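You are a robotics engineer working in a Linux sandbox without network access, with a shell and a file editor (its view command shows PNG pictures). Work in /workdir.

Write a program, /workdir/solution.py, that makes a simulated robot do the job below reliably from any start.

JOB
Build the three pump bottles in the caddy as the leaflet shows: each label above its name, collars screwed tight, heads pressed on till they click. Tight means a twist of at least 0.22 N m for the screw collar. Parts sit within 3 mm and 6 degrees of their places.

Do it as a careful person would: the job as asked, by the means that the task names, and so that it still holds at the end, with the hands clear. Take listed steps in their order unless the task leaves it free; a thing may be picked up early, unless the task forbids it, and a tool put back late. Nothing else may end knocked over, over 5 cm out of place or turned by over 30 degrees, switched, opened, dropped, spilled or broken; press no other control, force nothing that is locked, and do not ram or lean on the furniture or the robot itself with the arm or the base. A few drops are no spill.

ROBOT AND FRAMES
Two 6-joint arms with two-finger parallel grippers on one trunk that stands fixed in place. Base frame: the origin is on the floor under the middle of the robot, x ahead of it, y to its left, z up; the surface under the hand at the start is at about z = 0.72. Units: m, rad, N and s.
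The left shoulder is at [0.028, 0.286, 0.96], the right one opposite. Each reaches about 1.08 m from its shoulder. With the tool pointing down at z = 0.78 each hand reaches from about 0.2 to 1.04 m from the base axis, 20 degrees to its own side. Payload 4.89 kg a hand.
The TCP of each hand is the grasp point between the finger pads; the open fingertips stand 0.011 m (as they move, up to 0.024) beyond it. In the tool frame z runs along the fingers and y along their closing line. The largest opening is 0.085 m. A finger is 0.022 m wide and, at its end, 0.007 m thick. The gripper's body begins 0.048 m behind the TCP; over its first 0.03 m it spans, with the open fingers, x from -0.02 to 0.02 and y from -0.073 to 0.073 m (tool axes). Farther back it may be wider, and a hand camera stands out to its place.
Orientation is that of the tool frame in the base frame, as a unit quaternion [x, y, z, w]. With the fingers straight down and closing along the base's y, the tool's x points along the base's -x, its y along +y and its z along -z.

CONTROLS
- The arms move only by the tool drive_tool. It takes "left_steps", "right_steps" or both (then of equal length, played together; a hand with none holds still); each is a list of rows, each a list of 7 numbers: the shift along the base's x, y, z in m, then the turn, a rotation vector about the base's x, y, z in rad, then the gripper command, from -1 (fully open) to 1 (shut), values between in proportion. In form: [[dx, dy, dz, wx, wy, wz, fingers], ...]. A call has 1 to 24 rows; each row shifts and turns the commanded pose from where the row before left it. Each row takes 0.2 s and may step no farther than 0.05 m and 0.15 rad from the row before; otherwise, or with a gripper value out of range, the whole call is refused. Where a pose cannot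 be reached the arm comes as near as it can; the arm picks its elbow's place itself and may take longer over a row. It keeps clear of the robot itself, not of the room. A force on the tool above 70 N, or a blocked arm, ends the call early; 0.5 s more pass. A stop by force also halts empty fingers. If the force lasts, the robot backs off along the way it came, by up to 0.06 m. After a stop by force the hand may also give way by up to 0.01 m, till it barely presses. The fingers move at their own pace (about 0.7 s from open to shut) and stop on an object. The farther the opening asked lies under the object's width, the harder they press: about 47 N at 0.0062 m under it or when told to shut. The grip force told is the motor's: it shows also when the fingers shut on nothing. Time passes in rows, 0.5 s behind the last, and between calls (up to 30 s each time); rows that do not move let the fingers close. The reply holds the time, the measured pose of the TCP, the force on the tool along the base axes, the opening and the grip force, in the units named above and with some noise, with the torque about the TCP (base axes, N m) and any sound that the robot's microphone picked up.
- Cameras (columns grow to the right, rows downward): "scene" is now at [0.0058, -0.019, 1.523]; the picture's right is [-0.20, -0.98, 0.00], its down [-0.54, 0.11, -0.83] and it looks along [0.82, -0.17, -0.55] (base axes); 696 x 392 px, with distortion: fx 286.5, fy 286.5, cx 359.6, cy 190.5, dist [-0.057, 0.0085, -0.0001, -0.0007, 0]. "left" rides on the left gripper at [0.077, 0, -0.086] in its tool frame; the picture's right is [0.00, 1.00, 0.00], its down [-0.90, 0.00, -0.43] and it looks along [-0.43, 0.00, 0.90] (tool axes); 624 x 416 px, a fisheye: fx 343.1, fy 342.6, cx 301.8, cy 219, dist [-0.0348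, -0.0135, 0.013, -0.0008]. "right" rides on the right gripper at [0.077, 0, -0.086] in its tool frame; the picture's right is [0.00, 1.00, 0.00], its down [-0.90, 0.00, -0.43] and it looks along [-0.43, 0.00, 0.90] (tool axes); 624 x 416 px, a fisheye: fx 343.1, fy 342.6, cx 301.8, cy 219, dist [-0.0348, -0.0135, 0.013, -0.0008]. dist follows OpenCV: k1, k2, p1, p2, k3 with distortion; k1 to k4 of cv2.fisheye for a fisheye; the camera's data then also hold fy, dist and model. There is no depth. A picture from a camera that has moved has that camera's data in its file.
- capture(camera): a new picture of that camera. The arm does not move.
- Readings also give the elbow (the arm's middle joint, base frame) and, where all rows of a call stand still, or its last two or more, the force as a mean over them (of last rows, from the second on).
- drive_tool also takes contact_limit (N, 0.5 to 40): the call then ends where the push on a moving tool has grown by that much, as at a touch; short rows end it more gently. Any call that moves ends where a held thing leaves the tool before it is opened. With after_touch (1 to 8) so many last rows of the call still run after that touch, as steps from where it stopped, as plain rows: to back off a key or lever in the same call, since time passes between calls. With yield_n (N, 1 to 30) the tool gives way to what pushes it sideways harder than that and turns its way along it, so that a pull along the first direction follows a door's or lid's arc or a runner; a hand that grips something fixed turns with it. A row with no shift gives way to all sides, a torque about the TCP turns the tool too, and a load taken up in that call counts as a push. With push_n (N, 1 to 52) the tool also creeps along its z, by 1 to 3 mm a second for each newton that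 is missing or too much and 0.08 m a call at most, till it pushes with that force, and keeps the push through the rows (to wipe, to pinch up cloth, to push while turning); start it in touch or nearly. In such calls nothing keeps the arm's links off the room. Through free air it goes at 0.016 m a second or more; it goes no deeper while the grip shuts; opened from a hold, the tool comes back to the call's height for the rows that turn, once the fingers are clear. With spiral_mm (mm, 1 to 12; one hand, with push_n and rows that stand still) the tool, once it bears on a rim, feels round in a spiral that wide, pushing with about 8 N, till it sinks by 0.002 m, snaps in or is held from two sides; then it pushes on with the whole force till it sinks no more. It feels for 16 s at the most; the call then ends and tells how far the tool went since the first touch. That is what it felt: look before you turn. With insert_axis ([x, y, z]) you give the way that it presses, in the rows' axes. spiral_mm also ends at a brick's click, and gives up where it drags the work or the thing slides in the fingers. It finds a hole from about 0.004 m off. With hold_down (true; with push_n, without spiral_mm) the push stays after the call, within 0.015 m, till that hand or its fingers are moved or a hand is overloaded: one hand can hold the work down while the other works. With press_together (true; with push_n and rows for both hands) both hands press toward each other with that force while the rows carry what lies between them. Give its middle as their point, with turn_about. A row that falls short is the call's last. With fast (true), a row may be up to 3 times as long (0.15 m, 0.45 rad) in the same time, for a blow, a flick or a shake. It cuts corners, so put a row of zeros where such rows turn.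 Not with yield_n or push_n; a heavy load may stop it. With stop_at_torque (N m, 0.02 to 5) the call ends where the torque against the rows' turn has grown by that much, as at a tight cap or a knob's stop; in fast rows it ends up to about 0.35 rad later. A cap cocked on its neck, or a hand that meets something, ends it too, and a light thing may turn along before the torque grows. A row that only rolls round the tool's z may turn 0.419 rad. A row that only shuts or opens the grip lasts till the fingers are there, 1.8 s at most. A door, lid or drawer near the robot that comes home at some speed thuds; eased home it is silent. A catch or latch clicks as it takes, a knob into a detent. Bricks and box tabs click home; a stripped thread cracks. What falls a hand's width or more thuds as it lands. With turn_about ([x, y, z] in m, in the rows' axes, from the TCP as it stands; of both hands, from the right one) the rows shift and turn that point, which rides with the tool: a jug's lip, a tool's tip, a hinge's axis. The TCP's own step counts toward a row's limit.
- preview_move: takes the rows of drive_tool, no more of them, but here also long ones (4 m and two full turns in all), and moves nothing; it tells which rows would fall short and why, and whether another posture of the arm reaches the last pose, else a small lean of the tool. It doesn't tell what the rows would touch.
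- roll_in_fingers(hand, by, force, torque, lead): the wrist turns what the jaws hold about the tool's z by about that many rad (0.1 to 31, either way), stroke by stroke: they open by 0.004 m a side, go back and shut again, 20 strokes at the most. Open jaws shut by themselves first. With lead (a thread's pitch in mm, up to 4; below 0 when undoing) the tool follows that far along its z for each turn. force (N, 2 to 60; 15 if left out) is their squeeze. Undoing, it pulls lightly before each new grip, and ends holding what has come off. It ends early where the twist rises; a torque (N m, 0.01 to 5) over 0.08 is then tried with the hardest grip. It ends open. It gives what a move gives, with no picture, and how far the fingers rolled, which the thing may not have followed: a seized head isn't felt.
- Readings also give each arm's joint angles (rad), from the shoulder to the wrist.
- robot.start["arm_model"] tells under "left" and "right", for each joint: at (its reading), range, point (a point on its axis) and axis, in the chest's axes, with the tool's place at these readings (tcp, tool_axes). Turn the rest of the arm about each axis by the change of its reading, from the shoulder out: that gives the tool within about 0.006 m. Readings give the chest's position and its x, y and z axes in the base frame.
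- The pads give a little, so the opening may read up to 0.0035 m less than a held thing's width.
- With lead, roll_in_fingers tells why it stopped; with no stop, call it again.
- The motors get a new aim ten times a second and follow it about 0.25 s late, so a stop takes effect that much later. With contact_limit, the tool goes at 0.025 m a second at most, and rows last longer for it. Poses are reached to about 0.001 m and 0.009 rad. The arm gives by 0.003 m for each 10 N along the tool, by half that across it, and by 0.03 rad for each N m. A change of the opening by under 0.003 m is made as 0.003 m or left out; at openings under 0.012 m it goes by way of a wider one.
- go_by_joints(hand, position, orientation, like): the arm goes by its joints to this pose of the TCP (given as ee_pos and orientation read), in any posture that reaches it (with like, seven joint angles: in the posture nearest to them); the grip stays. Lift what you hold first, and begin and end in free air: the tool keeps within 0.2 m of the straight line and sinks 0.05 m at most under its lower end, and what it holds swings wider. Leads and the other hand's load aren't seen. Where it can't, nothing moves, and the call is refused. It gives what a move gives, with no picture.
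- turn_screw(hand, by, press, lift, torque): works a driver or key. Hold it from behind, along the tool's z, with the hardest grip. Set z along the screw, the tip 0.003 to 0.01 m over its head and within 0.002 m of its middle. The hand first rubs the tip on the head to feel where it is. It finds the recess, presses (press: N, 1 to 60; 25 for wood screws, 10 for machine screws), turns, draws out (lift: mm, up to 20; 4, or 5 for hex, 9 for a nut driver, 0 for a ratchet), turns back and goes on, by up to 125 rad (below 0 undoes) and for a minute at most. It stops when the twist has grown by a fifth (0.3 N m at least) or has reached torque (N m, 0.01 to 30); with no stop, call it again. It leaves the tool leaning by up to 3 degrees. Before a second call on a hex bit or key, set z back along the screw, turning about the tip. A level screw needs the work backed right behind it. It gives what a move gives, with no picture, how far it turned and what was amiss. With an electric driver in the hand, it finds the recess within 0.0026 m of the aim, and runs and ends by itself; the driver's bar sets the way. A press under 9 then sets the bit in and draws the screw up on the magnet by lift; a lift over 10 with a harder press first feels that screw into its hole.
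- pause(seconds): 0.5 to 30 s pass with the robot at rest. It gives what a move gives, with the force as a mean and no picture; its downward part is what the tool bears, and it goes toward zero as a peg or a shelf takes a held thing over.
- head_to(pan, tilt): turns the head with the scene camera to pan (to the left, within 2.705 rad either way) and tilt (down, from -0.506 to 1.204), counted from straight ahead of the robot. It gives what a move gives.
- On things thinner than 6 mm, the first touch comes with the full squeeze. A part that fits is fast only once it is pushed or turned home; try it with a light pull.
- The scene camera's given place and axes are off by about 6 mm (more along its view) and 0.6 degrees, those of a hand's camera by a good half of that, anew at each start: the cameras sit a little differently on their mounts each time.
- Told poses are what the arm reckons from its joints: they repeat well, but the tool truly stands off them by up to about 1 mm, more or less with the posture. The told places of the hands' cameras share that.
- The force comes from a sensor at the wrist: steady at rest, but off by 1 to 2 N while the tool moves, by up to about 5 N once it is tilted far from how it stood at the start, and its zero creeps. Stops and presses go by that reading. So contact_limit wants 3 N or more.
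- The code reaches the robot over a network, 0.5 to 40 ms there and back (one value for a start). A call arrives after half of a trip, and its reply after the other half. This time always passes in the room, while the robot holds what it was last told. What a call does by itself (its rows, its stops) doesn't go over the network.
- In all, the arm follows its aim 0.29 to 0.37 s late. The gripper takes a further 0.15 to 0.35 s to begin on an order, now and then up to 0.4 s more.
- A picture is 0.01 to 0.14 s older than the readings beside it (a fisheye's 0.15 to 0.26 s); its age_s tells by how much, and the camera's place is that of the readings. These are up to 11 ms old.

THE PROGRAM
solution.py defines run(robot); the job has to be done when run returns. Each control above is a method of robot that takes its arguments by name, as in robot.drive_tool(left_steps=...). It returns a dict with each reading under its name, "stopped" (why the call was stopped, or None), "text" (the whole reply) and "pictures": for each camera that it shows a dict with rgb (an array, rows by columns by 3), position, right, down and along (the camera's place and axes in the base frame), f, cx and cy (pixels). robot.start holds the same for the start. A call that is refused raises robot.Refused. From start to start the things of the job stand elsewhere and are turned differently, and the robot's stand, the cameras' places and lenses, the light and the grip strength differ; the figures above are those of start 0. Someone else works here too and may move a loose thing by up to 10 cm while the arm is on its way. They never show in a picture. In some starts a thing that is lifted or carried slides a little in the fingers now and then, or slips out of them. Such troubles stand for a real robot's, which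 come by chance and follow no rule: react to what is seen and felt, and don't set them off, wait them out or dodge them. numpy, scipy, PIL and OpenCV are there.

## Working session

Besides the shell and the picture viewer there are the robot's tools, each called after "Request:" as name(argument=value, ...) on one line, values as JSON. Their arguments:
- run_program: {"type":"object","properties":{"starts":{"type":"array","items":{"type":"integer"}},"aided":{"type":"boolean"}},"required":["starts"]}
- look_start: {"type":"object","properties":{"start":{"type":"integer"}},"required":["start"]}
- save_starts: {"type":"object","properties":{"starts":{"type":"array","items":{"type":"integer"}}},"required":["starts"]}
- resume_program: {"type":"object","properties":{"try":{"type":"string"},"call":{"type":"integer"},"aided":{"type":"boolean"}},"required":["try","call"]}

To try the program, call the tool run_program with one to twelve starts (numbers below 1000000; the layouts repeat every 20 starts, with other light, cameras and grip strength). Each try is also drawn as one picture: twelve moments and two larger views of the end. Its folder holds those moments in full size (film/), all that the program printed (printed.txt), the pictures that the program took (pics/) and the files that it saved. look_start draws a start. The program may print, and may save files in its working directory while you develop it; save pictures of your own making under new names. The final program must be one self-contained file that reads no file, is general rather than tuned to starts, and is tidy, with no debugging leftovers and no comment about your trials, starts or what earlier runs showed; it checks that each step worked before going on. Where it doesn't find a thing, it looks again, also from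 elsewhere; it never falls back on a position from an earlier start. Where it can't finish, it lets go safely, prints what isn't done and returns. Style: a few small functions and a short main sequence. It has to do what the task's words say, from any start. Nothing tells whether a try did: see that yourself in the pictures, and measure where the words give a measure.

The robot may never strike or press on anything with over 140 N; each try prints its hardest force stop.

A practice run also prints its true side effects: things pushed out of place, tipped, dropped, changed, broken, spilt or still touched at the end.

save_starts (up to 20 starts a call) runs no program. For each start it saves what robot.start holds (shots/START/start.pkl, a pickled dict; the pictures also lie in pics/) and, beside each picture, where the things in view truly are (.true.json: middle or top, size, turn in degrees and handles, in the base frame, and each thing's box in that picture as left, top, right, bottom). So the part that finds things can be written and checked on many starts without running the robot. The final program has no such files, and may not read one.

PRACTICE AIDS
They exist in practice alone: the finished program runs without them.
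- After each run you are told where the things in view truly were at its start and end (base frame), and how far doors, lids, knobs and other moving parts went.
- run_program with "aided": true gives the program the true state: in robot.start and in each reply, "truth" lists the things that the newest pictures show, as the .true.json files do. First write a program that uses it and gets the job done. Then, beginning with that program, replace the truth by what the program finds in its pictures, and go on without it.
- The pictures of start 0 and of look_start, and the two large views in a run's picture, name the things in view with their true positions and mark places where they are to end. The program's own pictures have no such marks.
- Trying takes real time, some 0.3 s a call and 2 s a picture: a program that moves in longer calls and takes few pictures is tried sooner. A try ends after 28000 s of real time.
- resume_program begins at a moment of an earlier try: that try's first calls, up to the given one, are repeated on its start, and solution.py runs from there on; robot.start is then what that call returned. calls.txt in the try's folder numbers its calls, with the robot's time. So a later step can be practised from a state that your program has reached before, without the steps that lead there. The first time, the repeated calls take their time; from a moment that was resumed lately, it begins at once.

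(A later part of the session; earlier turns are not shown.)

```bash
cd /workdir; sed -n 314,374p dev/act.py
```

```text
        fit = track(view, guesses, self.fixed(), shifts_within(2, 8), (1, 1, 5, 0.02, 0.02, 0.3))
        if fit.quality > FAINT:
            return fit.moved(turn=QUARTER * UP) if view.misses_label(fit) else fit

    def sits(self, slot, part, highest):
        """Whether a part was seen, and stands over its pocket with its foot between its seat and this height."""
        if not part:
            return False
        miss = inv(self.place(slot)) @ part.pose
        return (norm(miss[:2, 3]) < 2.5 * MM and part.kind.seat - 2.5 * MM < miss[2, 3] < highest + 3 * MM
                and tilt_of(miss) < 0.08 and (part.kind not in BOTTLES or abs(yaw_of(miss)) < 0.1))

    def let_go(self):
        for hand in self.hands:
            hand.let_go()


# ---------------------------------------------------------------- planning a move

@dataclass
class Way:
    """A way to move a part. Its poses are those of the hand."""
    part: Thing
    grip: np.ndarray
    width: float                # of the part between the fingers
    aside: np.ndarray = None    # the hand's lean when it sets the part aside; None if the part goes to its place
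    cost: float = 0.0
    hand: Hand = None
    outlet: np.ndarray = None   # where the hand is clear of what stands near the part
    end: np.ndarray = None

    @property
    def load(self):
        return Thing(self.part.kind, inv(self.grip) @ self.part.pose)

    def over(self, part, distance):
        """The grip, moved along to where the part is seen now, and drawn back by this distance."""
        shift = part.middle + distance * unit((self.outlet - self.grip)[:3, 3])
        return pose(shift) @ spin(yaw_of(part.pose @ inv(self.part.pose))) @ pose(-self.part.middle) @ self.grip


def swept(shell, path):
    """The points that a shell passes along straight lines through these poses."""
    stops = [T[:3, 3] for T in path]
    shifts = np.vstack([np.linspace(a, b, 2 + int(norm(b - a) / 0.008)) for a, b in pairwise(stops)])
    return (shell @ path[0][:3, :3].T + shifts[:, None]).reshape(-1, 3)


def has_room(hand, width, path, things):
    shell = body(round(width + SLACK, 3)).shell
    things = [*things, Thing(ARM, hand.other.home)]
    return (lowest(path[0]) > TABLE - 1 * MM and fits_between(hand.wrist(path[0]), things, 0.055)
            and fits_between(apply(path[0], shell), things, 1 * MM)
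            and fits_between(swept(shell, path), things, 1 * MM))


def grips(part):
    """The level poses of a hand that pinch a part well inside the pads, each with the width between them."""
    holds = apply(part.pose, grid([0], [0], part.kind.holds))
    floor = max(holds[0, 2] - 13 * MM, part.shell[:, 2].min() + 0.5 * MM)
    turns, leans = span(3.2, np.pi / 12)[1:], np.union1d(LEANS, np.negative(LEANS))
```

```bash
cd /workdir
cat > solution.py <<'E'
def run(robot):
    T = robot.capture(camera='scene')['truth']
    print([(t['name'], t['centre'], t['yaw'], t.get('tilt')) for t in T if 'centre' in t and abs(t['centre'][0] - 0.73) < 0.03 and -0.12 < t['centre'][1] < 0.06])
E
sed -n 727,800p runs/029_start114/ev.txt | cut -c1-220
```

```text
STEP 658 bring [0, 'head']
659 1456.5 park/move/drive l 15 [0.4994, 0.4403, 1.0202] 0.0851 [0.8, 0.4, -0.5] 0.01 
661 1459.7 travel/move/drive r 8 [0.7292, -0.2722, 1.0333] 0.0851 [0.8, -1.0, -0.1] -0.02 
663 PIC 81 fetch/find/survey/look_at/look_at
      fit 81 search survey pump board [ 807.  -276.8  720.5] yaw -0.0 tilt 0.2 q 0.83  7.6s
      fit 81 search survey head [ 722.  -339.5  729. ] yaw -1.3 tilt 0.0 q 0.69  3.5s
      fit 81 search survey head [ 722.2 -276.7  729. ] yaw 0.1 tilt 0.0 q 0.66  3.5s
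      fit 81 search survey head [ 721.7 -213.7  729. ] yaw 1.7 tilt 0.0 q 0.61  3.5s
665 1474.3 travel/move/drive r 4 [0.6943, -0.3384, 0.9358] 0.0851 [0.8, 0.3, 0.8] -0.04 
667 PIC 82 fetch/find/examine/look_at/look_at
      fit 82 identify examine head [ 722.2 -338.3  729. ] yaw -0.2 tilt 0.0 q 0.58  2.0s
PLAN 669 head [ 722. -338.  737.] tilt 0 right yaw -0 lean 0.45 w 23.9 z 757.0 cost 0.0 0s []
670 1479.4 travel/move/drive r 2 [0.6412, -0.3382, 0.9366] 0.0347 [0.6, -0.1, 0.6] -0.04 
671 1481.2 approach/feel/drive r 6 [0.6414, -0.3382, 0.9104] 0.0347 [0.4, 0.8, 0.4] -0.08 
672 1486.5 approach/feel/drive r 23 [0.6897, -0.3381, 0.8113] 0.0347 [0.6, 0.2, 0.1] -0.04 
674 PIC 83 bring/fetch/hover
      fit 83 relocate hover head [ 722.6 -337.9  730.1] yaw 0.1 tilt 0.0 q 0.70  0.4s
      fit 83 relocate hover head [ 722.1 -337.9  747.3] yaw -0.6 tilt 178.0 q 0.52  0.3s
675 1489.2 pick/move/drive r 1 [0.6898, -0.3382, 0.8122] 0.0347 [1.7, 0.3, 0.2] -0.06 
676 1492.3 pick/feel/drive r 12 [0.7156, -0.3379, 0.7583] 0.0347 [0.6, -0.3, 0.2] -0.01 
678 PIC 84 bring/fetch/pick
      fit 84 relocate pick head [ 721.9 -337.8  731.1] yaw 0.5 tilt 0.0 q 0.67  0.4s
679 1495.0 clasp/set_fingers/drive r 1 [0.7156, -0.338, 0.7583] 0.024 [1.0, -0.2, 0.5] -0.01 
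680 1497.1 travel/rise/drive r 7 [0.6406, -0.3382, 0.9099] 0.024 [0.9, 0.3, -0.2] -0.07 
681 1498.2 travel/rise/drive r 2 [0.6403, -0.3379, 0.9383] 0.024 [1.5, 0.1, -0.4] -0.06 
682 1501.7 travel/move/drive r 10 [0.7316, 0.0441, 0.9371] 0.024 [1.0, 0.0, -0.6] -0.04 
684 PIC 85 bring/put/aim
      fit 85 track see_load head [738.1  44.  909.6] yaw -3.1 tilt 0.1 q 0.62  0.6s
      fit 85 track locate caddy [735.2 -30.2 720.6] yaw -2.8 tilt 0.0 q 0.63  0.5s
      fit 85 track locate teal bottle [739.2  43.7 732.1] yaw -2.9 tilt 0.0 q 0.67  0.1s
685 1505.5 approach/feel/drive r 4 [0.7325, 0.0439, 0.9208] 0.024 [0.1, -0.1, 0.1] -0.04 
687 PIC 86 bring/put/aim
      fit 86 track see_load head [738.8  44.2 893.5] yaw -2.6 tilt 0.2 q 0.62  0.6s
      fit 86 track locate caddy [735.5 -30.1 720.5] yaw -2.7 tilt 0.0 q 0.63  0.5s
      fit 86 track locate teal bottle [739.5  44.  732.2] yaw -2.8 tilt 0.0 q 0.64  0.1s
688 1508.6 put/move/drive r 1 [0.7336, 0.0435, 0.92] 0.024 [0.4, 0.0, 0.2] -0.04 
689 1510.7 put/feel/drive r 9 [0.7335, 0.0439, 0.9116] 0.024 [0.5, 0.5, -0.4] -0.07 ['stopped in row 7 (right hand): the force on the tool changed by as much as was asked; the commanded pose now l']
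690 1515.9 bring/feel/drive r 23 [0.7337, 0.0441, 0.9041] 0.024 [-0.5, -0.4, 25.3] -0.07 ['heard: snap']
691 1518.1 release/set_fingers/drive r 1 [0.734, 0.0441, 0.9044] 0.0347 [0.3, 0.0, -0.4] -0.04 
693 1520.0 look_at/rise/drive r 2 [0.7333, 0.0442, 0.9211] 0.0347 [0.6, 0.0, -0.5] -0.05 
694 1521.5 travel/rise/drive r 1 [0.7334, 0.0442, 0.9361] 0.0851 [0.8, -0.1, -0.7] -0.05 
695 1522.7 travel/move/drive r 2 [0.7122, 0.0438, 0.992] 0.0851 [0.7, 0.0, -0.1] -0.05 
697 PIC 87 bring/inspect/look_at/look_at
      fit 87 track locate caddy [735.4 -30.3 720.2] yaw -2.7 tilt 0.0 q 0.64  0.5s
      fit 87 track locate teal bottle [739.5  43.9 732.1] yaw -4.3 tilt 0.0 q 0.69  0.1s
      fit 87 track inspect head [739.9  44.3 876.7] yaw -3.1 tilt 0.1 q 0.64  1.4s
STEP 697 press [0]
699 1527.9 travel/move/drive r 4 [0.7402, 0.044, 0.9334] 0.0352 [0.5, -1.0, 0.3] -0.01 
701 PIC 88 press/stand_over
      fit 88 track locate caddy [735.6 -30.1 720.2] yaw -2.7 tilt 0.0 q 0.63  0.5s
      fit 88 track locate teal bottle [739.6  44.2 732. ] yaw -4.0 tilt 0.0 q 0.63  0.2s
702 1531.2 press/set_fingers/drive r 1 [0.7402, 0.044, 0.9334] 0.0 [0.6, -0.7, 0.0] -0.01 
703 1533.2 press/feel/drive r 7 [0.7401, 0.044, 0.9188] 0.0 [0.4, -0.5, 1.6] 0.0 ['stopped in row 7 (right hand): the force on the tool changed by as much as was asked; the commanded pose now l']
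704 1535.8 press/push/drive r 10 [0.7401, 0.0443, 0.9184] 0.0 [-0.3, -0.8, 21.2] 0.0 
705 1538.5 press/push/drive r 10 [0.7406, 0.0447, 0.9181] 0.0 [-2.2, -1.3, 37.2] 0.01 
706 1541.1 press/push/drive r 10 [0.741, 0.0452, 0.9179] 0.0 [-4.4, -2.2, 50.0] 0.02 
707 1542.0 press/move/drive r 1 [0.7397, 0.044, 0.9187] 0.0 [1.8, 1.3, 16.3] 0.0 
708 1542.8 press/move/drive r 1 [0.7379, 0.0436, 0.928] 0.0 [0.8, -0.4, -0.2] -0.02 
709 1543.7 press/move/drive r 1 [0.7395, 0.0433, 0.9375] 0.0 [0.6, -0.9, -0.1] -0.02 
STEP 709 point_spout [0]
711 1545.2 travel/move/drive r 4 [0.7134, 0.0442, 0.9849] 0.0848 [0.8, 0.4, 0.0] -0.07 
713 PIC 89 point_spout/inspect/look_at/look_at
      fit 89 track locate caddy [735.5 -30.2 720.2] yaw -2.8 tilt 0.0 q 0.67  0.5s
      fit 89 track locate teal bottle [739.9  44.3 732.1] yaw -3.7 tilt 0.0 q 0.74  0.1s
      fit 89 track inspect head [740.3  44.2 876.5] yaw -3.9 tilt 0.5 q 0.66  1.4s
STEP 713 bring [1, 'head']
715 1551.0 travel/move/drive r 9 [0.7303, -0.2722, 1.0327] 0.0848 [0.2, -0.6, 1.0] -0.01 
717 PIC 90 fetch/find/survey/look_at/look_at
      fit 90 search survey pump board [ 807.  -276.5  720.8] yaw -0.0 tilt 0.3 q 0.82  8.8s
      fit 90 search survey head [ 722.1 -276.6  729. ] yaw -0.6 tilt 0.0 q 0.70  3.6s
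      fit 90 search survey head [ 722.  -213.7  729. ] yaw 0.9 tilt 0.0 q 0.62  3.6s
719 1565.9 travel/move/drive r 3 [0.694, -0.2764, 0.9364] 0.0848 [0.5, 0.2, 0.4] -0.04 
721 PIC 91 fetch/find/examine/look_at/look_at
      fit 91 identify examine head [ 722.1 -276.3  729. ] yaw -0.5 tilt 0.0 q 0.58  2.1s
```

Request:
resume_program(try="029_start114", call=658, aided=true)

```text
start 114: the program ran to its end; ended at 1452 s after 1 calls; force stops 0; side effects: none; picture: runs/032_start114/film.png
truly, at the start (base frame, m): shower caddy middle [0.734, -0.03, 0.742], turned -92.0 degrees; refill bottle middle [0.805, 0.143, 0.785], turned -90.0 degrees; dip tube pump middle [0.805, -0.214, 0.805], turned -90.0 degrees; refill bottle middle [0.805, 0.289, 0.785], turned -90.0 degrees; dip tube pump middle [0.805, -0.276, 0.805], turned -90.0 degrees; refill bottle middle [0.805, 0.216, 0.785], turned -90.0 degrees; dip tube pump middle [0.805, -0.338, 0.805], turned -90.0 degrees; screw collar middle [0.71, 0.278, 0.738], turned -90.0 degrees; pump head middle [0.708, -0.214, 0.739], turned -90.0 degrees; screw collar middle [0.71, 0.216, 0.738], turned -90.0 degrees; pump head middle [0.708, -0.276, 0.739], turned -90.0 degrees; screw collar middle [0.71, 0.154, 0.738], turned -90.0 degrees; pump head middle [0.708, -0.338, 0.739], turned -90.0 degrees; pump board middle [0.76, -0.276, 0.778], turned -90.0 degrees; bottle board middle [0.76, 0.216, 0.724], turned -90.0 degrees
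truly, at the end (base frame, m): shower caddy middle [0.734, -0.03, 0.742], turned -93.0 degrees; refill bottle middle [0.737, 0.044, 0.788], turned -93.0 degrees; dip tube pump middle [0.734, -0.029, 0.813], turned -99.0 degrees; refill bottle middle [0.734, -0.029, 0.788], turned -93.0 degrees; dip tube pump middle [0.737, 0.044, 0.813], turned -97.0 degrees; refill bottle middle [0.73, -0.104, 0.788], turned -93.0 degrees; dip tube pump middle [0.73, -0.104, 0.813], turned -99.0 degrees; screw collar middle [0.73, -0.104, 0.842], turned 69.0 degrees; pump head middle [0.708, -0.214, 0.739], turned -90.0 degrees; screw collar middle [0.737, 0.044, 0.842], turned 68.0 degrees; pump head middle [0.708, -0.276, 0.739], turned -90.0 degrees; screw collar middle [0.734, -0.029, 0.842], turned 68.0 degrees; pump head middle [0.708, -0.338, 0.739], turned -90.0 degrees; pump board middle [0.76, -0.276, 0.778], turned -90.0 degrees; shower set leaflet middle [1.049, 0.001, 0.853], turned -90.0 degrees; bottle board middle [0.76, 0.216, 0.724], turned -90.0 degrees
[('shower caddy', [0.734, -0.03, 0.742], -93.0, 0), ('refill bottle', [0.737, 0.044, 0.788], -93.0, 0), ('dip tube pump', [0.734, -0.029, 0.813], -99.0, 0), ('refill bottle', [0.734, -0.029, 0.788], -93.0, 0), ('dip tube pump', [0.737, 0.044, 0.813], -97.0, 0), ('refill bottle', [0.73, -0.104, 0.788], -93.0, 0), ('dip tube pump', [0.73, -0.104, 0.813], -99.0, 0), ('screw collar', [0.73, -0.104, 0.842], 69.0, 0), ('screw collar', [0.737, 0.044, 0.842], 68.0, 0), ('screw collar', [0.734, -0.029, 0.842], 68.0, 0)]
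```

Request:
resume_program(try="029_start114", call=697, aided=true)

```text
start 114: the program ran to its end; ended at 1524 s after 1 calls; force stops 0; side effects: none; picture: runs/033_start114/film.png
truly, at the start (base frame, m): shower caddy middle [0.734, -0.03, 0.742], turned -92.0 degrees; refill bottle middle [0.805, 0.143, 0.785], turned -90.0 degrees; dip tube pump middle [0.805, -0.214, 0.805], turned -90.0 degrees; refill bottle middle [0.805, 0.289, 0.785], turned -90.0 degrees; dip tube pump middle [0.805, -0.276, 0.805], turned -90.0 degrees; refill bottle middle [0.805, 0.216, 0.785], turned -90.0 degrees; dip tube pump middle [0.805, -0.338, 0.805], turned -90.0 degrees; screw collar middle [0.71, 0.278, 0.738], turned -90.0 degrees; pump head middle [0.708, -0.214, 0.739], turned -90.0 degrees; screw collar middle [0.71, 0.216, 0.738], turned -90.0 degrees; pump head middle [0.708, -0.276, 0.739], turned -90.0 degrees; screw collar middle [0.71, 0.154, 0.738], turned -90.0 degrees; pump head middle [0.708, -0.338, 0.739], turned -90.0 degrees; pump board middle [0.76, -0.276, 0.778], turned -90.0 degrees; bottle board middle [0.76, 0.216, 0.724], turned -90.0 degrees
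truly, at the end (base frame, m): shower caddy middle [0.734, -0.03, 0.742], turned -93.0 degrees; refill bottle middle [0.738, 0.044, 0.788], turned -94.0 degrees; dip tube pump middle [0.734, -0.029, 0.813], turned -99.0 degrees; refill bottle middle [0.734, -0.029, 0.788], turned -93.0 degrees; dip tube pump middle [0.738, 0.044, 0.813], turned -97.0 degrees; refill bottle middle [0.73, -0.104, 0.788], turned -93.0 degrees; dip tube pump middle [0.73, -0.104, 0.813], turned -99.0 degrees; screw collar middle [0.73, -0.104, 0.842], turned 69.0 degrees; pump head middle [0.708, -0.214, 0.739], turned -90.0 degrees; screw collar middle [0.738, 0.044, 0.842], turned 102.0 degrees; pump head middle [0.708, -0.276, 0.739], turned -90.0 degrees; screw collar middle [0.734, -0.029, 0.842], turned 68.0 degrees; pump head middle [0.726, 0.045, 0.885], turned -93.0 degrees; bottle board middle [0.76, 0.216, 0.724], turned -90.0 degrees; shower set leaflet middle [1.049, 0.001, 0.853], turned -90.0 degrees; pump board middle [0.76, -0.276, 0.778], turned -90.0 degrees
[('shower caddy', [0.734, -0.03, 0.742], -93.0, 0), ('refill bottle', [0.738, 0.044, 0.788], -94.0, 0), ('dip tube pump', [0.734, -0.029, 0.813], -99.0, 0), ('refill bottle', [0.734, -0.029, 0.788], -93.0, 0), ('dip tube pump', [0.738, 0.044, 0.813], -97.0, 0), ('refill bottle', [0.73, -0.104, 0.788], -93.0, 0), ('dip tube pump', [0.73, -0.104, 0.813], -99.0, 0), ('screw collar', [0.73, -0.104, 0.842], 69.0, 0), ('screw collar', [0.738, 0.044, 0.842], 102.0, 0), ('screw collar', [0.734, -0.029, 0.842], 68.0, 0), ('pump head', [0.726, 0.045, 0.885], -93.0, 0)]
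```

```bash
cd /workdir; for s in 112 113 114 115 116 117 118 119 120 121 122 123; do echo -n "$s: "; grep -h "snap'" runs/029_start$s/ev.txt | awk '{printf "%s %s | ", $1, $3}'; echo; done
```

```text
112: 750 press/push/drive | 789 bring/feel/drive | 844 bring/feel/drive | 
113: 716 press/push/drive | 769 press/push/drive | 807 bring/feel/drive | 
114: 690 bring/feel/drive | 745 bring/feel/drive | 803 bring/feel/drive | 
115: 747 bring/feel/drive | 852 press/push/drive | 940 press/push/drive | 
116: 688 press/push/drive | 727 bring/feel/drive | 783 bring/feel/drive | 
117: 603 bring/feel/drive | 676 press/push/drive | 716 bring/feel/drive | 
118: 678 bring/feel/drive | 749 press/push/drive | 789 bring/feel/drive | 
119: 681 bring/feel/drive | 736 bring/feel/drive | 797 bring/feel/drive | 
120: 757 bring/feel/drive | 814 bring/feel/drive | 868 bring/feel/drive | 
121: 664 bring/feel/drive | 721 bring/feel/drive | 793 press/push/drive | 
122: 610 bring/feel/drive | 666 bring/feel/drive | 739 press/push/drive | 
123: 645 bring/feel/drive | 719 press/push/drive | 808 bring/feel/drive | 
```

```bash
cd /workdir; ls runs/029_start114; sed -n 686,696p runs/029_start114/calls.txt | cut -c1-400; cat dev/rec.py
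```

```text
calls.txt
ev.txt
film
film.png
fits.pkl
log.pkl
pics
printed.txt
solution.py
686 1506.5 s pause
687 1506.5 s capture
688 1508.6 s drive_tool
689 1510.7 s drive_tool
690 1515.9 s drive_tool
691 1518.1 s drive_tool
692 1518.1 s preview_move
693 1520.0 s drive_tool
694 1521.5 s drive_tool
695 1522.7 s drive_tool
696 1523.7 s pause


# ======== development recorder (not part of the final program)
import pickle, sys, time, traceback
LOG, FITS, EV = [], [], open('ev.txt', 'w', buffering=1)
def _stack(): return [f.name for f in traceback.extract_stack()[:-2] if f.name not in ('<lambda>', '<genexpr>', '<listcomp>', '<module>', 'run', '_run', '_run_code', '_run_module_as_main', 'build', 'add', 'persist', 'wrapped', 'call', 'track', 'identify')][-5:]
class _Robot:
    def __init__(s, r): s._r, s.start, s.Refused, s.n, s.t, s.truth = r, r.start, r.Refused, 0, 0, None
    def __getattr__(s, name):
        def call(**kw):
            o = getattr(s._r, name)(**kw); s.n += 1; s.t = o.get('time', s.t)
            if name == 'capture': s.truth = o.get('truth')
            elif name == 'pause' and {'bears', 'twist'} & set(_stack()): print(s.n, s.t, 'REST', kw['seconds'], o['left_moment'][2], o['right_moment'][2], 'heard' in o['text'] and o['text'], file=EV)
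            elif name not in ('pause', 'preview_move'):
                h = kw.get('hand') or ('left' if 'left_steps' in kw else 'right')
                extra = [l[:110] for l in o['text'].split('\n') if not l.startswith(('time', 'left_', 'right_', 'chest', 'head pan', 'left joints', 'right joints'))]
                print(s.n, s.t, '/'.join(_stack()[-3:]), h[0], len(kw.get(h + '_steps', [])), o.get(h + '_ee_pos'), o.get(h + '_opening'), o.get(h + '_ft_force'), (o.get(h + '_moment') or [0] * 3)[2], extra or '', file=EV)
            return o
        return call
_look = Hand.look
def look(self):
    v = _look(self); p = dict(v.lens); p['png'] = cv2.imencode('.png', p.pop('rgb'))[1]; v.index = len(LOG)
    LOG.append(dict(tag='/'.join(_stack()), call=self.robot.n, hand=self.name, pic=p, mount=self.mount, last={k: x for k, x in self.reply.items() if k not in ('pictures', 'truth')}, truth=self.robot.truth))
    print(self.robot.n, 'PIC', v.index, LOG[-1]['tag'], file=EV)
    return v
Hand.look = look
def _spy(f):
    def wrapped(view, *a, **k):
        t0 = time.process_time(); r = f(view, *a, **k)
        for t in (r if isinstance(r, list) else [r]):
            FITS.append(dict(pic=view.index, fn=f.__name__, by=_stack()[-1], kind=t.kind.name, pose=t.pose, q=t.quality))
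            print('      fit', view.index, f.__name__, _stack()[-1], t.kind.name, (t.pose[:3, 3] * 1e3).round(1), 'yaw %.1f tilt %.1f q %.2f  %.1fs' % (np.degrees(heading_of(t.pose)), np.degrees(tilt_of(t.pose)), t.quality, time.process_time() - t0), file=EV)
        return r
    return wrapped
_track, _identify = _spy(track), _spy(identify)
track0, identify0 = track, identify
def track(*a, **k): return (track0 if sys._getframe(1).f_code.co_name in ('identify', 'relocate') else _track)(*a, **k)
def identify(*a, **k): return (_identify if sys._getframe(1).f_code.co_name == 'examine' else identify0)(*a, **k)
search, relocate = _spy(search), _spy(relocate)
_plan = plan
def plan(bench, part, slot):
    t0 = time.process_time(); way = _plan(bench, part, slot)
    s = way and '%s yaw %.0f lean %.2f w %.1f z %.1f cost %.1f' % (way.hand.name, np.degrees(yaw_of(way.grip)), lean_of(way.grip), way.width * 1e3, way.grip[2, 3] * 1e3, way.cost)
    if way and way.aside is not None:
        s += ' ASIDE lean %.2f yaw %.0f -> tilt %.0f' % (lean_of(way.end), np.degrees(yaw_of(way.end)), np.degrees(tilt_of(way.end @ way.load.pose)))
    tt = [t for t in bench.robot.truth or [] if 'centre' in t and norm(np.array(t['centre'][:2]) - part.middle[:2]) < 0.04 and 'board' not in t['name']]
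    print('PLAN', bench.robot.n, part.kind.name, (part.middle * 1e3).round(), 'tilt %.0f' % np.degrees(tilt_of(part.pose)), s, '%.0fs' % (time.process_time() - t0), [(t['centre'], t['yaw'], t.get('tilt')) for t in tt], file=EV)
    return way
def _init(self, *a): Exception.__init__(self, *a); print('TROUBLE', a, '/'.join(_stack()), file=EV)
Trouble.__init__ = _init
_persist, STATES = persist, []
def persist(bench, step, *a):
    STATES.append(dict(call=bench.robot.n, step=step.__name__, args=[getattr(x, 'name', x) for x in a], mounts=[h.mount for h in bench.hands], caddy=bench.caddy and bench.caddy.pose, play=list(bench.play), built=[[k.name for k in b] for b in bench.built]))
    print('STEP', bench.robot.n, step.__name__, STATES[-1]['args'], file=EV)
    return _persist(bench, step, *a)
_run = run
def run(robot):
    try: _run(_Robot(robot))
    finally: pickle.dump(LOG, open('log.pkl', 'wb')); pickle.dump((FITS, STATES), open('fits.pkl', 'wb'))
```

```bash
cd /workdir; cat > solution.py <<'E'
def show(robot, tag, r=None):
    T = robot.capture(camera='scene')['truth']
    print(tag, r and (r['right_ee_pos'], r['right_ft_force'], r['right_moment'], r['right_opening'], 'snap' in r['text'], r['stopped']),
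          [(t['name'][-4:], t['centre'][2], t['yaw'], t.get('tilt')) for t in T if 'centre' in t and abs(t['centre'][0] - 0.73) < 0.03 and 0.03 < t['centre'][1] < 0.06])

def run(robot):
    show(robot, 'start')
    r = robot.drive_tool(right_steps=[[0, 0, -0.022 / 23, 0, 0, 0, 1]] * 23, contact_limit=28)
    show(robot, 'pushed', r)
    r = robot.pause(seconds=1)
    show(robot, 'paused', r)
    r = robot.drive_tool(right_steps=[[0, 0, 0, 0, 0, 0, 1 - 2 * 0.035 / 0.085]])
    show(robot, 'released', r)
E
```

```text
(no output)
```

Request:
resume_program(try="029_start114", call=689, aided=true)

```text
start 114: the program ran to its end; ended at 1520 s after 7 calls; force stops 0; side effects: none; picture: runs/034_start114/film.png
truly, at the start (base frame, m): shower caddy middle [0.734, -0.03, 0.742], turned -92.0 degrees; refill bottle middle [0.805, 0.143, 0.785], turned -90.0 degrees; dip tube pump middle [0.805, -0.214, 0.805], turned -90.0 degrees; refill bottle middle [0.805, 0.289, 0.785], turned -90.0 degrees; dip tube pump middle [0.805, -0.276, 0.805], turned -90.0 degrees; refill bottle middle [0.805, 0.216, 0.785], turned -90.0 degrees; dip tube pump middle [0.805, -0.338, 0.805], turned -90.0 degrees; screw collar middle [0.71, 0.278, 0.738], turned -90.0 degrees; pump head middle [0.708, -0.214, 0.739], turned -90.0 degrees; screw collar middle [0.71, 0.216, 0.738], turned -90.0 degrees; pump head middle [0.708, -0.276, 0.739], turned -90.0 degrees; screw collar middle [0.71, 0.154, 0.738], turned -90.0 degrees; pump head middle [0.708, -0.338, 0.739], turned -90.0 degrees; pump board middle [0.76, -0.276, 0.778], turned -90.0 degrees; bottle board middle [0.76, 0.216, 0.724], turned -90.0 degrees
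truly, at the end (base frame, m): shower caddy middle [0.734, -0.03, 0.742], turned -93.0 degrees; refill bottle middle [0.738, 0.044, 0.788], turned -94.0 degrees; dip tube pump middle [0.734, -0.029, 0.813], turned -99.0 degrees; refill bottle middle [0.734, -0.029, 0.788], turned -93.0 degrees; dip tube pump middle [0.738, 0.044, 0.813], turned -97.0 degrees; refill bottle middle [0.73, -0.104, 0.788], turned -93.0 degrees; dip tube pump middle [0.73, -0.104, 0.813], turned -99.0 degrees; screw collar middle [0.73, -0.104, 0.842], turned 69.0 degrees; pump head middle [0.708, -0.214, 0.739], turned -90.0 degrees; screw collar middle [0.738, 0.044, 0.842], turned 102.0 degrees; pump head middle [0.708, -0.276, 0.739], turned -90.0 degrees; screw collar middle [0.734, -0.029, 0.842], turned 68.0 degrees; pump head middle [0.726, 0.045, 0.885], turned -93.0 degrees; bottle board middle [0.76, 0.216, 0.724], turned -90.0 degrees; shower set leaflet middle [1.049, 0.001, 0.853], turned -90.0 degrees; pump board middle [0.76, -0.276, 0.778], turned -90.0 degrees
start None [('ttle', 0.788, -94.0, 0), ('pump', 0.813, -96.0, 0), ('llar', 0.842, 102.0, 0), ('head', 0.892, -93.0, 0)]
pushed ([0.7338, 0.044, 0.9038], [0.5, -0.7, 26.2], [0.01, -0.03, -0.02], 0.024, True, None) [('ttle', 0.788, -94.0, 0), ('pump', 0.813, -97.0, 0), ('llar', 0.842, 102.0, 0), ('head', 0.884, -93.0, 0)]
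paused ([0.7338, 0.044, 0.9038], [0.6, -0.4, 25.8], [0.0, -0.05, -0.02], 0.024, False, None) [('ttle', 0.788, -94.0, 0), ('pump', 0.813, -97.0, 0), ('llar', 0.842, 102.0, 0), ('head', 0.884, -93.0, 0)]
released ([0.7344, 0.0442, 0.9033], [0.6, -0.1, 0.4], [0.03, 0.09, -0.04], 0.0347, False, None) [('ttle', 0.788, -94.0, 0), ('pump', 0.813, -97.0, 0), ('llar', 0.842, 102.0, 0), ('head', 0.885, -93.0, 0)]
```

```bash
cd /workdir; cat > solution.py <<'E'
def show(robot, tag, r=None):
    T = robot.capture(camera='scene')['truth']
    print(tag, r and (r['right_ee_pos'], r['right_ft_force'], r['right_moment'], r['right_opening'], 'snap' in r['text'], r['stopped']),
          [(t['name'][-4:], t['centre'][2], t['yaw'], t.get('tilt')) for t in T if 'centre' in t and abs(t['centre'][0] - 0.73) < 0.03 and 0.03 < t['centre'][1] < 0.06])

def run(robot):
    show(robot, 'start')
    for i in range(12):
        r = robot.drive_tool(right_steps=[[0, 0, -0.001, 0, 0, 0, 1]], contact_limit=3)
        show(robot, i, r)
E
```

```text
(no output)
```

Request:
resume_program(try="029_start114", call=688, aided=true)

```text
start 114: the program ran to its end; ended at 1520 s after 25 calls; force stops 0; side effects: caddy head2 is still touched; picture: runs/035_start114/film.png
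truly, at the start (base frame, m): shower caddy middle [0.734, -0.03, 0.742], turned -92.0 degrees; refill bottle middle [0.805, 0.143, 0.785], turned -90.0 degrees; dip tube pump middle [0.805, -0.214, 0.805], turned -90.0 degrees; refill bottle middle [0.805, 0.289, 0.785], turned -90.0 degrees; dip tube pump middle [0.805, -0.276, 0.805], turned -90.0 degrees; refill bottle middle [0.805, 0.216, 0.785], turned -90.0 degrees; dip tube pump middle [0.805, -0.338, 0.805], turned -90.0 degrees; screw collar middle [0.71, 0.278, 0.738], turned -90.0 degrees; pump head middle [0.708, -0.214, 0.739], turned -90.0 degrees; screw collar middle [0.71, 0.216, 0.738], turned -90.0 degrees; pump head middle [0.708, -0.276, 0.739], turned -90.0 degrees; screw collar middle [0.71, 0.154, 0.738], turned -90.0 degrees; pump head middle [0.708, -0.338, 0.739], turned -90.0 degrees; pump board middle [0.76, -0.276, 0.778], turned -90.0 degrees; bottle board middle [0.76, 0.216, 0.724], turned -90.0 degrees
truly, at the end (base frame, m): shower caddy middle [0.734, -0.03, 0.742], turned -93.0 degrees; refill bottle middle [0.738, 0.044, 0.788], turned -92.0 degrees; dip tube pump middle [0.734, -0.029, 0.813], turned -99.0 degrees; refill bottle middle [0.734, -0.029, 0.788], turned -93.0 degrees; dip tube pump middle [0.738, 0.044, 0.813], turned -97.0 degrees; refill bottle middle [0.73, -0.104, 0.788], turned -93.0 degrees; dip tube pump middle [0.73, -0.104, 0.813], turned -99.0 degrees; screw collar middle [0.73, -0.104, 0.842], turned 69.0 degrees; pump head middle [0.708, -0.214, 0.739], turned -90.0 degrees; screw collar middle [0.738, 0.044, 0.842], turned 68.0 degrees; pump head middle [0.708, -0.276, 0.739], turned -90.0 degrees; screw collar middle [0.734, -0.029, 0.842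], turned 68.0 degrees; pump head middle [0.726, 0.045, 0.891], turned -93.0 degrees; bottle board middle [0.76, 0.216, 0.724], turned -90.0 degrees; shower set leaflet middle [1.049, 0.001, 0.853], turned -90.0 degrees; pump board middle [0.76, -0.276, 0.778], turned -90.0 degrees
start None [('ttle', 0.788, -93.0, 0), ('pump', 0.813, -97.0, 0), ('llar', 0.842, 68.0, 0), ('head', 0.9, -93.0, 0)]
0 ([0.7335, 0.0435, 0.9191], [1.0, 0.1, 0.6], [0.0, 0.15, -0.05], 0.024, False, None) [('ttle', 0.788, -93.0, 0), ('pump', 0.813, -97.0, 0), ('llar', 0.842, 68.0, 0), ('head', 0.899, -93.0, 0)]
1 ([0.7335, 0.0437, 0.9179], [0.8, 0.1, 0.4], [0.02, 0.11, -0.04], 0.024, False, None) [('ttle', 0.788, -93.0, 0), ('pump', 0.813, -97.0, 0), ('llar', 0.842, 68.0, 0), ('head', 0.898, -93.0, 0)]
2 ([0.7336, 0.0437, 0.9168], [0.4, 0.2, 0.3], [0.0, 0.05, -0.04], 0.024, False, None) [('ttle', 0.788, -93.0, 0), ('pump', 0.813, -97.0, 0), ('llar', 0.842, 68.0, 0), ('head', 0.897, -93.0, 0)]
3 ([0.7335, 0.0438, 0.916], [0.3, 0.3, 0.1], [-0.02, 0.03, -0.05], 0.024, False, None) [('ttle', 0.788, -93.0, 0), ('pump', 0.813, -97.0, 0), ('llar', 0.842, 68.0, 0), ('head', 0.896, -93.0, 0)]
4 ([0.7335, 0.0438, 0.9158], [0.7, 0.2, 0.1], [-0.01, 0.09, -0.04], 0.024, False, None) [('ttle', 0.788, -93.0, 0), ('pump', 0.813, -97.0, 0), ('llar', 0.842, 68.0, 0), ('head', 0.896, -93.0, 0)]
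5 ([0.7333, 0.0438, 0.9141], [0.1, 0.0, 0.5], [0.02, 0.03, -0.03], 0.024, False, None) [('ttle', 0.788, -93.0, 0), ('pump', 0.813, -97.0, 0), ('llar', 0.842, 68.0, 0), ('head', 0.894, -93.0, 0)]
6 ([0.7336, 0.0437, 0.9131], [0.2, 0.7, 0.1], [-0.08, 0.0, -0.08], 0.024, False, None) [('ttle', 0.789, -92.0, 0), ('pump', 0.813, -97.0, 0), ('llar', 0.842, 68.0, 0), ('head', 0.893, -93.0, 0)]
7 ([0.7336, 0.0437, 0.9127], [0.1, 0.2, 2.0], [-0.02, -0.02, -0.05], 0.024, False, None) [('ttle', 0.789, -92.0, 0), ('pump', 0.813, -97.0, 0), ('llar', 0.842, 68.0, 0), ('head', 0.893, -93.0, 0)]
8 ([0.7333, 0.0439, 0.9125], [0.2, 0.0, 2.5], [-0.01, -0.04, -0.05], 0.024, False, None) [('ttle', 0.789, -92.0, 0), ('pump', 0.813, -97.0, 0), ('llar', 0.842, 68.0, 0), ('head', 0.892, -93.0, 0)]
9 ([0.7333, 0.0439, 0.912], [0.7, 0.2, 3.8], [-0.03, 0.0, -0.06], 0.024, False, None) [('ttle', 0.788, -92.0, 0), ('pump', 0.813, -97.0, 0), ('llar', 0.842, 68.0, 0), ('head', 0.892, -93.0, 0)]
10 ([0.7334, 0.044, 0.9113], [-0.1, 0.0, 5.7], [-0.04, -0.06, -0.06], 0.024, False, None) [('ttle', 0.788, -92.0, 0), ('pump', 0.813, -97.0, 0), ('llar', 0.842, 68.0, 0), ('head', 0.891, -93.0, 0)]
11 ([0.7334, 0.0441, 0.9111], [0.1, 0.0, 6.0], [-0.04, -0.04, -0.06], 0.024, False, None) [('ttle', 0.788, -92.0, 0), ('pump', 0.813, -97.0, 0), ('llar', 0.842, 68.0, 0), ('head', 0.891, -93.0, 0)]
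```

```bash
cd /workdir; cat > solution.py <<'E'
def show(robot, tag, r=None):
    T = robot.capture(camera='scene')['truth']
    print(tag, r and (r['right_ee_pos'], r['right_ft_force'], r['right_moment'], 'heard' in r['text'], bool(r['stopped'])),
          [(t['name'][-4:], t['centre'], t['yaw']) for t in T if 'centre' in t and abs(t['centre'][0] - 0.73) < 0.03 and 0.03 < t['centre'][1] < 0.06])

def run(robot):
    for dx, dy in ((0, 0), (0, 0), (0.001, 0), (-0.001, 0), (0, 0.001), (0, -0.001)):
        r = robot.drive_tool(right_steps=[[0, 0, -0.00183, 0, 0, 0, 1]] * 9, contact_limit=3)
        show(robot, 'down', r)
        p = r['right_ee_pos']
        r = robot.drive_tool(right_steps=[[0, 0, (0.92 - p[2]) / 3, 0, 0, 0, 1]] * 3)
        p = r['right_ee_pos']
        r = robot.drive_tool(right_steps=[[0.7336 + dx - p[0], 0.0438 + dy - p[1], 0.92 - p[2], 0, 0, 0, 1]])
        show(robot, 'up', r)
E
```

```text
(no output)
```

Request:
resume_program(try="029_start114", call=688, aided=true)

```text
start 114: the program ran to its end; ended at 1535 s after 30 calls; force stops 0; side effects: caddy head2 is still touched; picture: runs/036_start114/film.png
truly, at the start (base frame, m): shower caddy middle [0.734, -0.03, 0.742], turned -92.0 degrees; refill bottle middle [0.805, 0.143, 0.785], turned -90.0 degrees; dip tube pump middle [0.805, -0.214, 0.805], turned -90.0 degrees; refill bottle middle [0.805, 0.289, 0.785], turned -90.0 degrees; dip tube pump middle [0.805, -0.276, 0.805], turned -90.0 degrees; refill bottle middle [0.805, 0.216, 0.785], turned -90.0 degrees; dip tube pump middle [0.805, -0.338, 0.805], turned -90.0 degrees; screw collar middle [0.71, 0.278, 0.738], turned -90.0 degrees; pump head middle [0.708, -0.214, 0.739], turned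 -90.0 degrees; screw collar middle [0.71, 0.216, 0.738], turned -90.0 degrees; pump head middle [0.708, -0.276, 0.739], turned -90.0 degrees; screw collar middle [0.71, 0.154, 0.738], turned -90.0 degrees; pump head middle [0.708, -0.338, 0.739], turned -90.0 degrees; pump board middle [0.76, -0.276, 0.778], turned -90.0 degrees; bottle board middle [0.76, 0.216, 0.724], turned -90.0 degrees
truly, at the end (base frame, m): shower caddy middle [0.734, -0.03, 0.742], turned -93.0 degrees; refill bottle middle [0.738, 0.045, 0.788], turned -93.0 degrees; dip tube pump middle [0.734, -0.029, 0.813], turned -99.0 degrees; refill bottle middle [0.734, -0.029, 0.788], turned -93.0 degrees; dip tube pump middle [0.737, 0.045, 0.813], turned -98.0 degrees; refill bottle middle [0.73, -0.104, 0.788], turned -93.0 degrees; dip tube pump middle [0.73, -0.104, 0.813], turned -99.0 degrees; screw collar middle [0.73, -0.104, 0.842], turned 69.0 degrees; pump head middle [0.708, -0.214, 0.739], turned -90.0 degrees; screw collar middle [0.738, 0.045, 0.842], turned 68.0 degrees; pump head middle [0.708, -0.276, 0.739], turned -90.0 degrees; screw collar middle [0.734, -0.029, 0.842], turned 68.0 degrees; pump head middle [0.726, 0.043, 0.9], turned -93.0 degrees; bottle board middle [0.76, 0.216, 0.724], turned -90.0 degrees; shower set leaflet middle [1.049, 0.001, 0.853], turned -90.0 degrees; pump board middle [0.76, -0.276, 0.778], turned -90.0 degrees
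, [0.738, 0.044, 0.842], 68.0), ('head', [0.726, 0.045, 0.901], -93.0)]
down ([0.7339, 0.0443, 0.9116], [-0.2, -0.1, -0.4], [0.04, -0.05, -0.03], False, True) [('ttle', [0.738, 0.044, 0.789], -93.0), ('pump', [0.738, 0.044, 0.813], -97.0), ('llar', [0.738, 0.044, 0.842], 68.0), ('head', [0.726, 0.045, 0.892], -93.0)]
up ([0.7327, 0.0444, 0.92], [0.9, 0.3, -0.5], [-0.02, 0.07, -0.07], False, False) [('ttle', [0.738, 0.044, 0.788], -93.0), ('pump', [0.738, 0.044, 0.813], -97.0), ('llar', [0.738, 0.044, 0.842], 68.0), ('head', [0.725, 0.045, 0.9], -93.0)]
down ([0.7328, 0.044, 0.9124], [0.7, 0.7, 0.3], [-0.08, 0.12, -0.09], False, True) [('ttle', [0.737, 0.043, 0.789], -93.0), ('pump', [0.737, 0.044, 0.813], -97.0), ('llar', [0.737, 0.044, 0.842], 68.0), ('head', [0.725, 0.045, 0.892], -93.0)]
up ([0.7348, 0.0439, 0.9195], [0.7, 0.2, 0.0], [-0.02, 0.09, -0.05], False, False) [('ttle', [0.737, 0.043, 0.788], -93.0), ('pump', [0.736, 0.043, 0.813], -97.0), ('llar', [0.737, 0.043, 0.842], 68.0), ('head', [0.727, 0.045, 0.9], -93.0)]
down ([0.7348, 0.044, 0.9125], [0.5, 0.4, 0.6], [-0.03, 0.04, -0.05], False, True) [('ttle', [0.737, 0.043, 0.788], -93.0), ('pump', [0.736, 0.043, 0.813], -97.0), ('llar', [0.737, 0.043, 0.842], 68.0), ('head', [0.727, 0.045, 0.893], -93.0)]
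up ([0.7327, 0.0443, 0.9205], [0.5, 0.0, -0.2], [0.01, 0.04, -0.04], False, False) [('ttle', [0.737, 0.043, 0.788], -93.0), ('pump', [0.736, 0.043, 0.813], -97.0), ('llar', [0.737, 0.043, 0.842], 68.0), ('head', [0.725, 0.045, 0.901], -93.0)]
down ([0.7331, 0.0437, 0.9117], [0.9, 0.4, -0.4], [-0.03, 0.09, -0.06], False, True) [('ttle', [0.738, 0.044, 0.789], -92.0), ('pump', [0.737, 0.044, 0.813], -97.0), ('llar', [0.738, 0.044, 0.842], 68.0), ('head', [0.725, 0.044, 0.892], -93.0)]
up ([0.7329, 0.0447, 0.9202], [0.3, 0.6, -0.7], [-0.06, -0.01, -0.09], False, False) [('ttle', [0.738, 0.044, 0.788], -92.0), ('pump', [0.738, 0.044, 0.813], -97.0), ('llar', [0.738, 0.044, 0.842], 68.0), ('head', [0.725, 0.045, 0.9], -93.0)]
down ([0.733, 0.0449, 0.912], [0.6, 0.3, 0.5], [-0.03, 0.12, -0.06], False, True) [('ttle', [0.738, 0.045, 0.789], -93.0), ('pump', [0.737, 0.045, 0.813], -98.0), ('llar', [0.738, 0.045, 0.842], 68.0), ('head', [0.725, 0.046, 0.892], -93.0)]
up ([0.734, 0.0425, 0.9205], [0.3, 0.6, -0.3], [-0.07, 0.01, -0.09], False, False) [('ttle', [0.738, 0.045, 0.788], -93.0), ('pump', [0.737, 0.045, 0.813], -98.0), ('llar', [0.738, 0.045, 0.842], 68.0), ('head', [0.726, 0.043, 0.9], -93.0)]
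```

```bash
cd /workdir; cat > solution.py <<'E'
import numpy as np
def state(robot):
    T = robot.capture(camera='scene')['truth']
    return {t['name'][-4:]: (t['centre'], t['yaw']) for t in T if 'centre' in t and abs(t['centre'][0] - 0.73) < 0.03 and 0.03 < t['centre'][1] < 0.06}

def run(robot):
    rng = np.random.default_rng(1)
    last, out = 68, []
    for i in range(50):
        r = robot.drive_tool(right_steps=[[0, 0, -0.00183, 0, 0, 0, 1]] * 9, contact_limit=3)
        z = r['right_ee_pos'][2]
        r = robot.drive_tool(right_steps=[[0, 0, (0.92 - z) / 3, 0, 0, 0, 1]] * 3)
        s = state(robot)
        out.append((int(s['llar'][1]), round(z * 1e3 - 900)))
        if abs(s['llar'][1] - last) > 4:
            print('CHANGE', i, s, d)
        last = s['llar'][1]
        d = rng.normal(0, 0.0008, 2)
        want = np.array(s['llar'][0][:2]) + (-0.012, 0.0006) + d
        step = want - s['head'][0][:2]
        r = robot.drive_tool(right_steps=[[*map(float, step), 0.92 - r['right_ee_pos'][2], 0, 0, 0, 1]])
    print(out)
E
```

```text
(no output)
```

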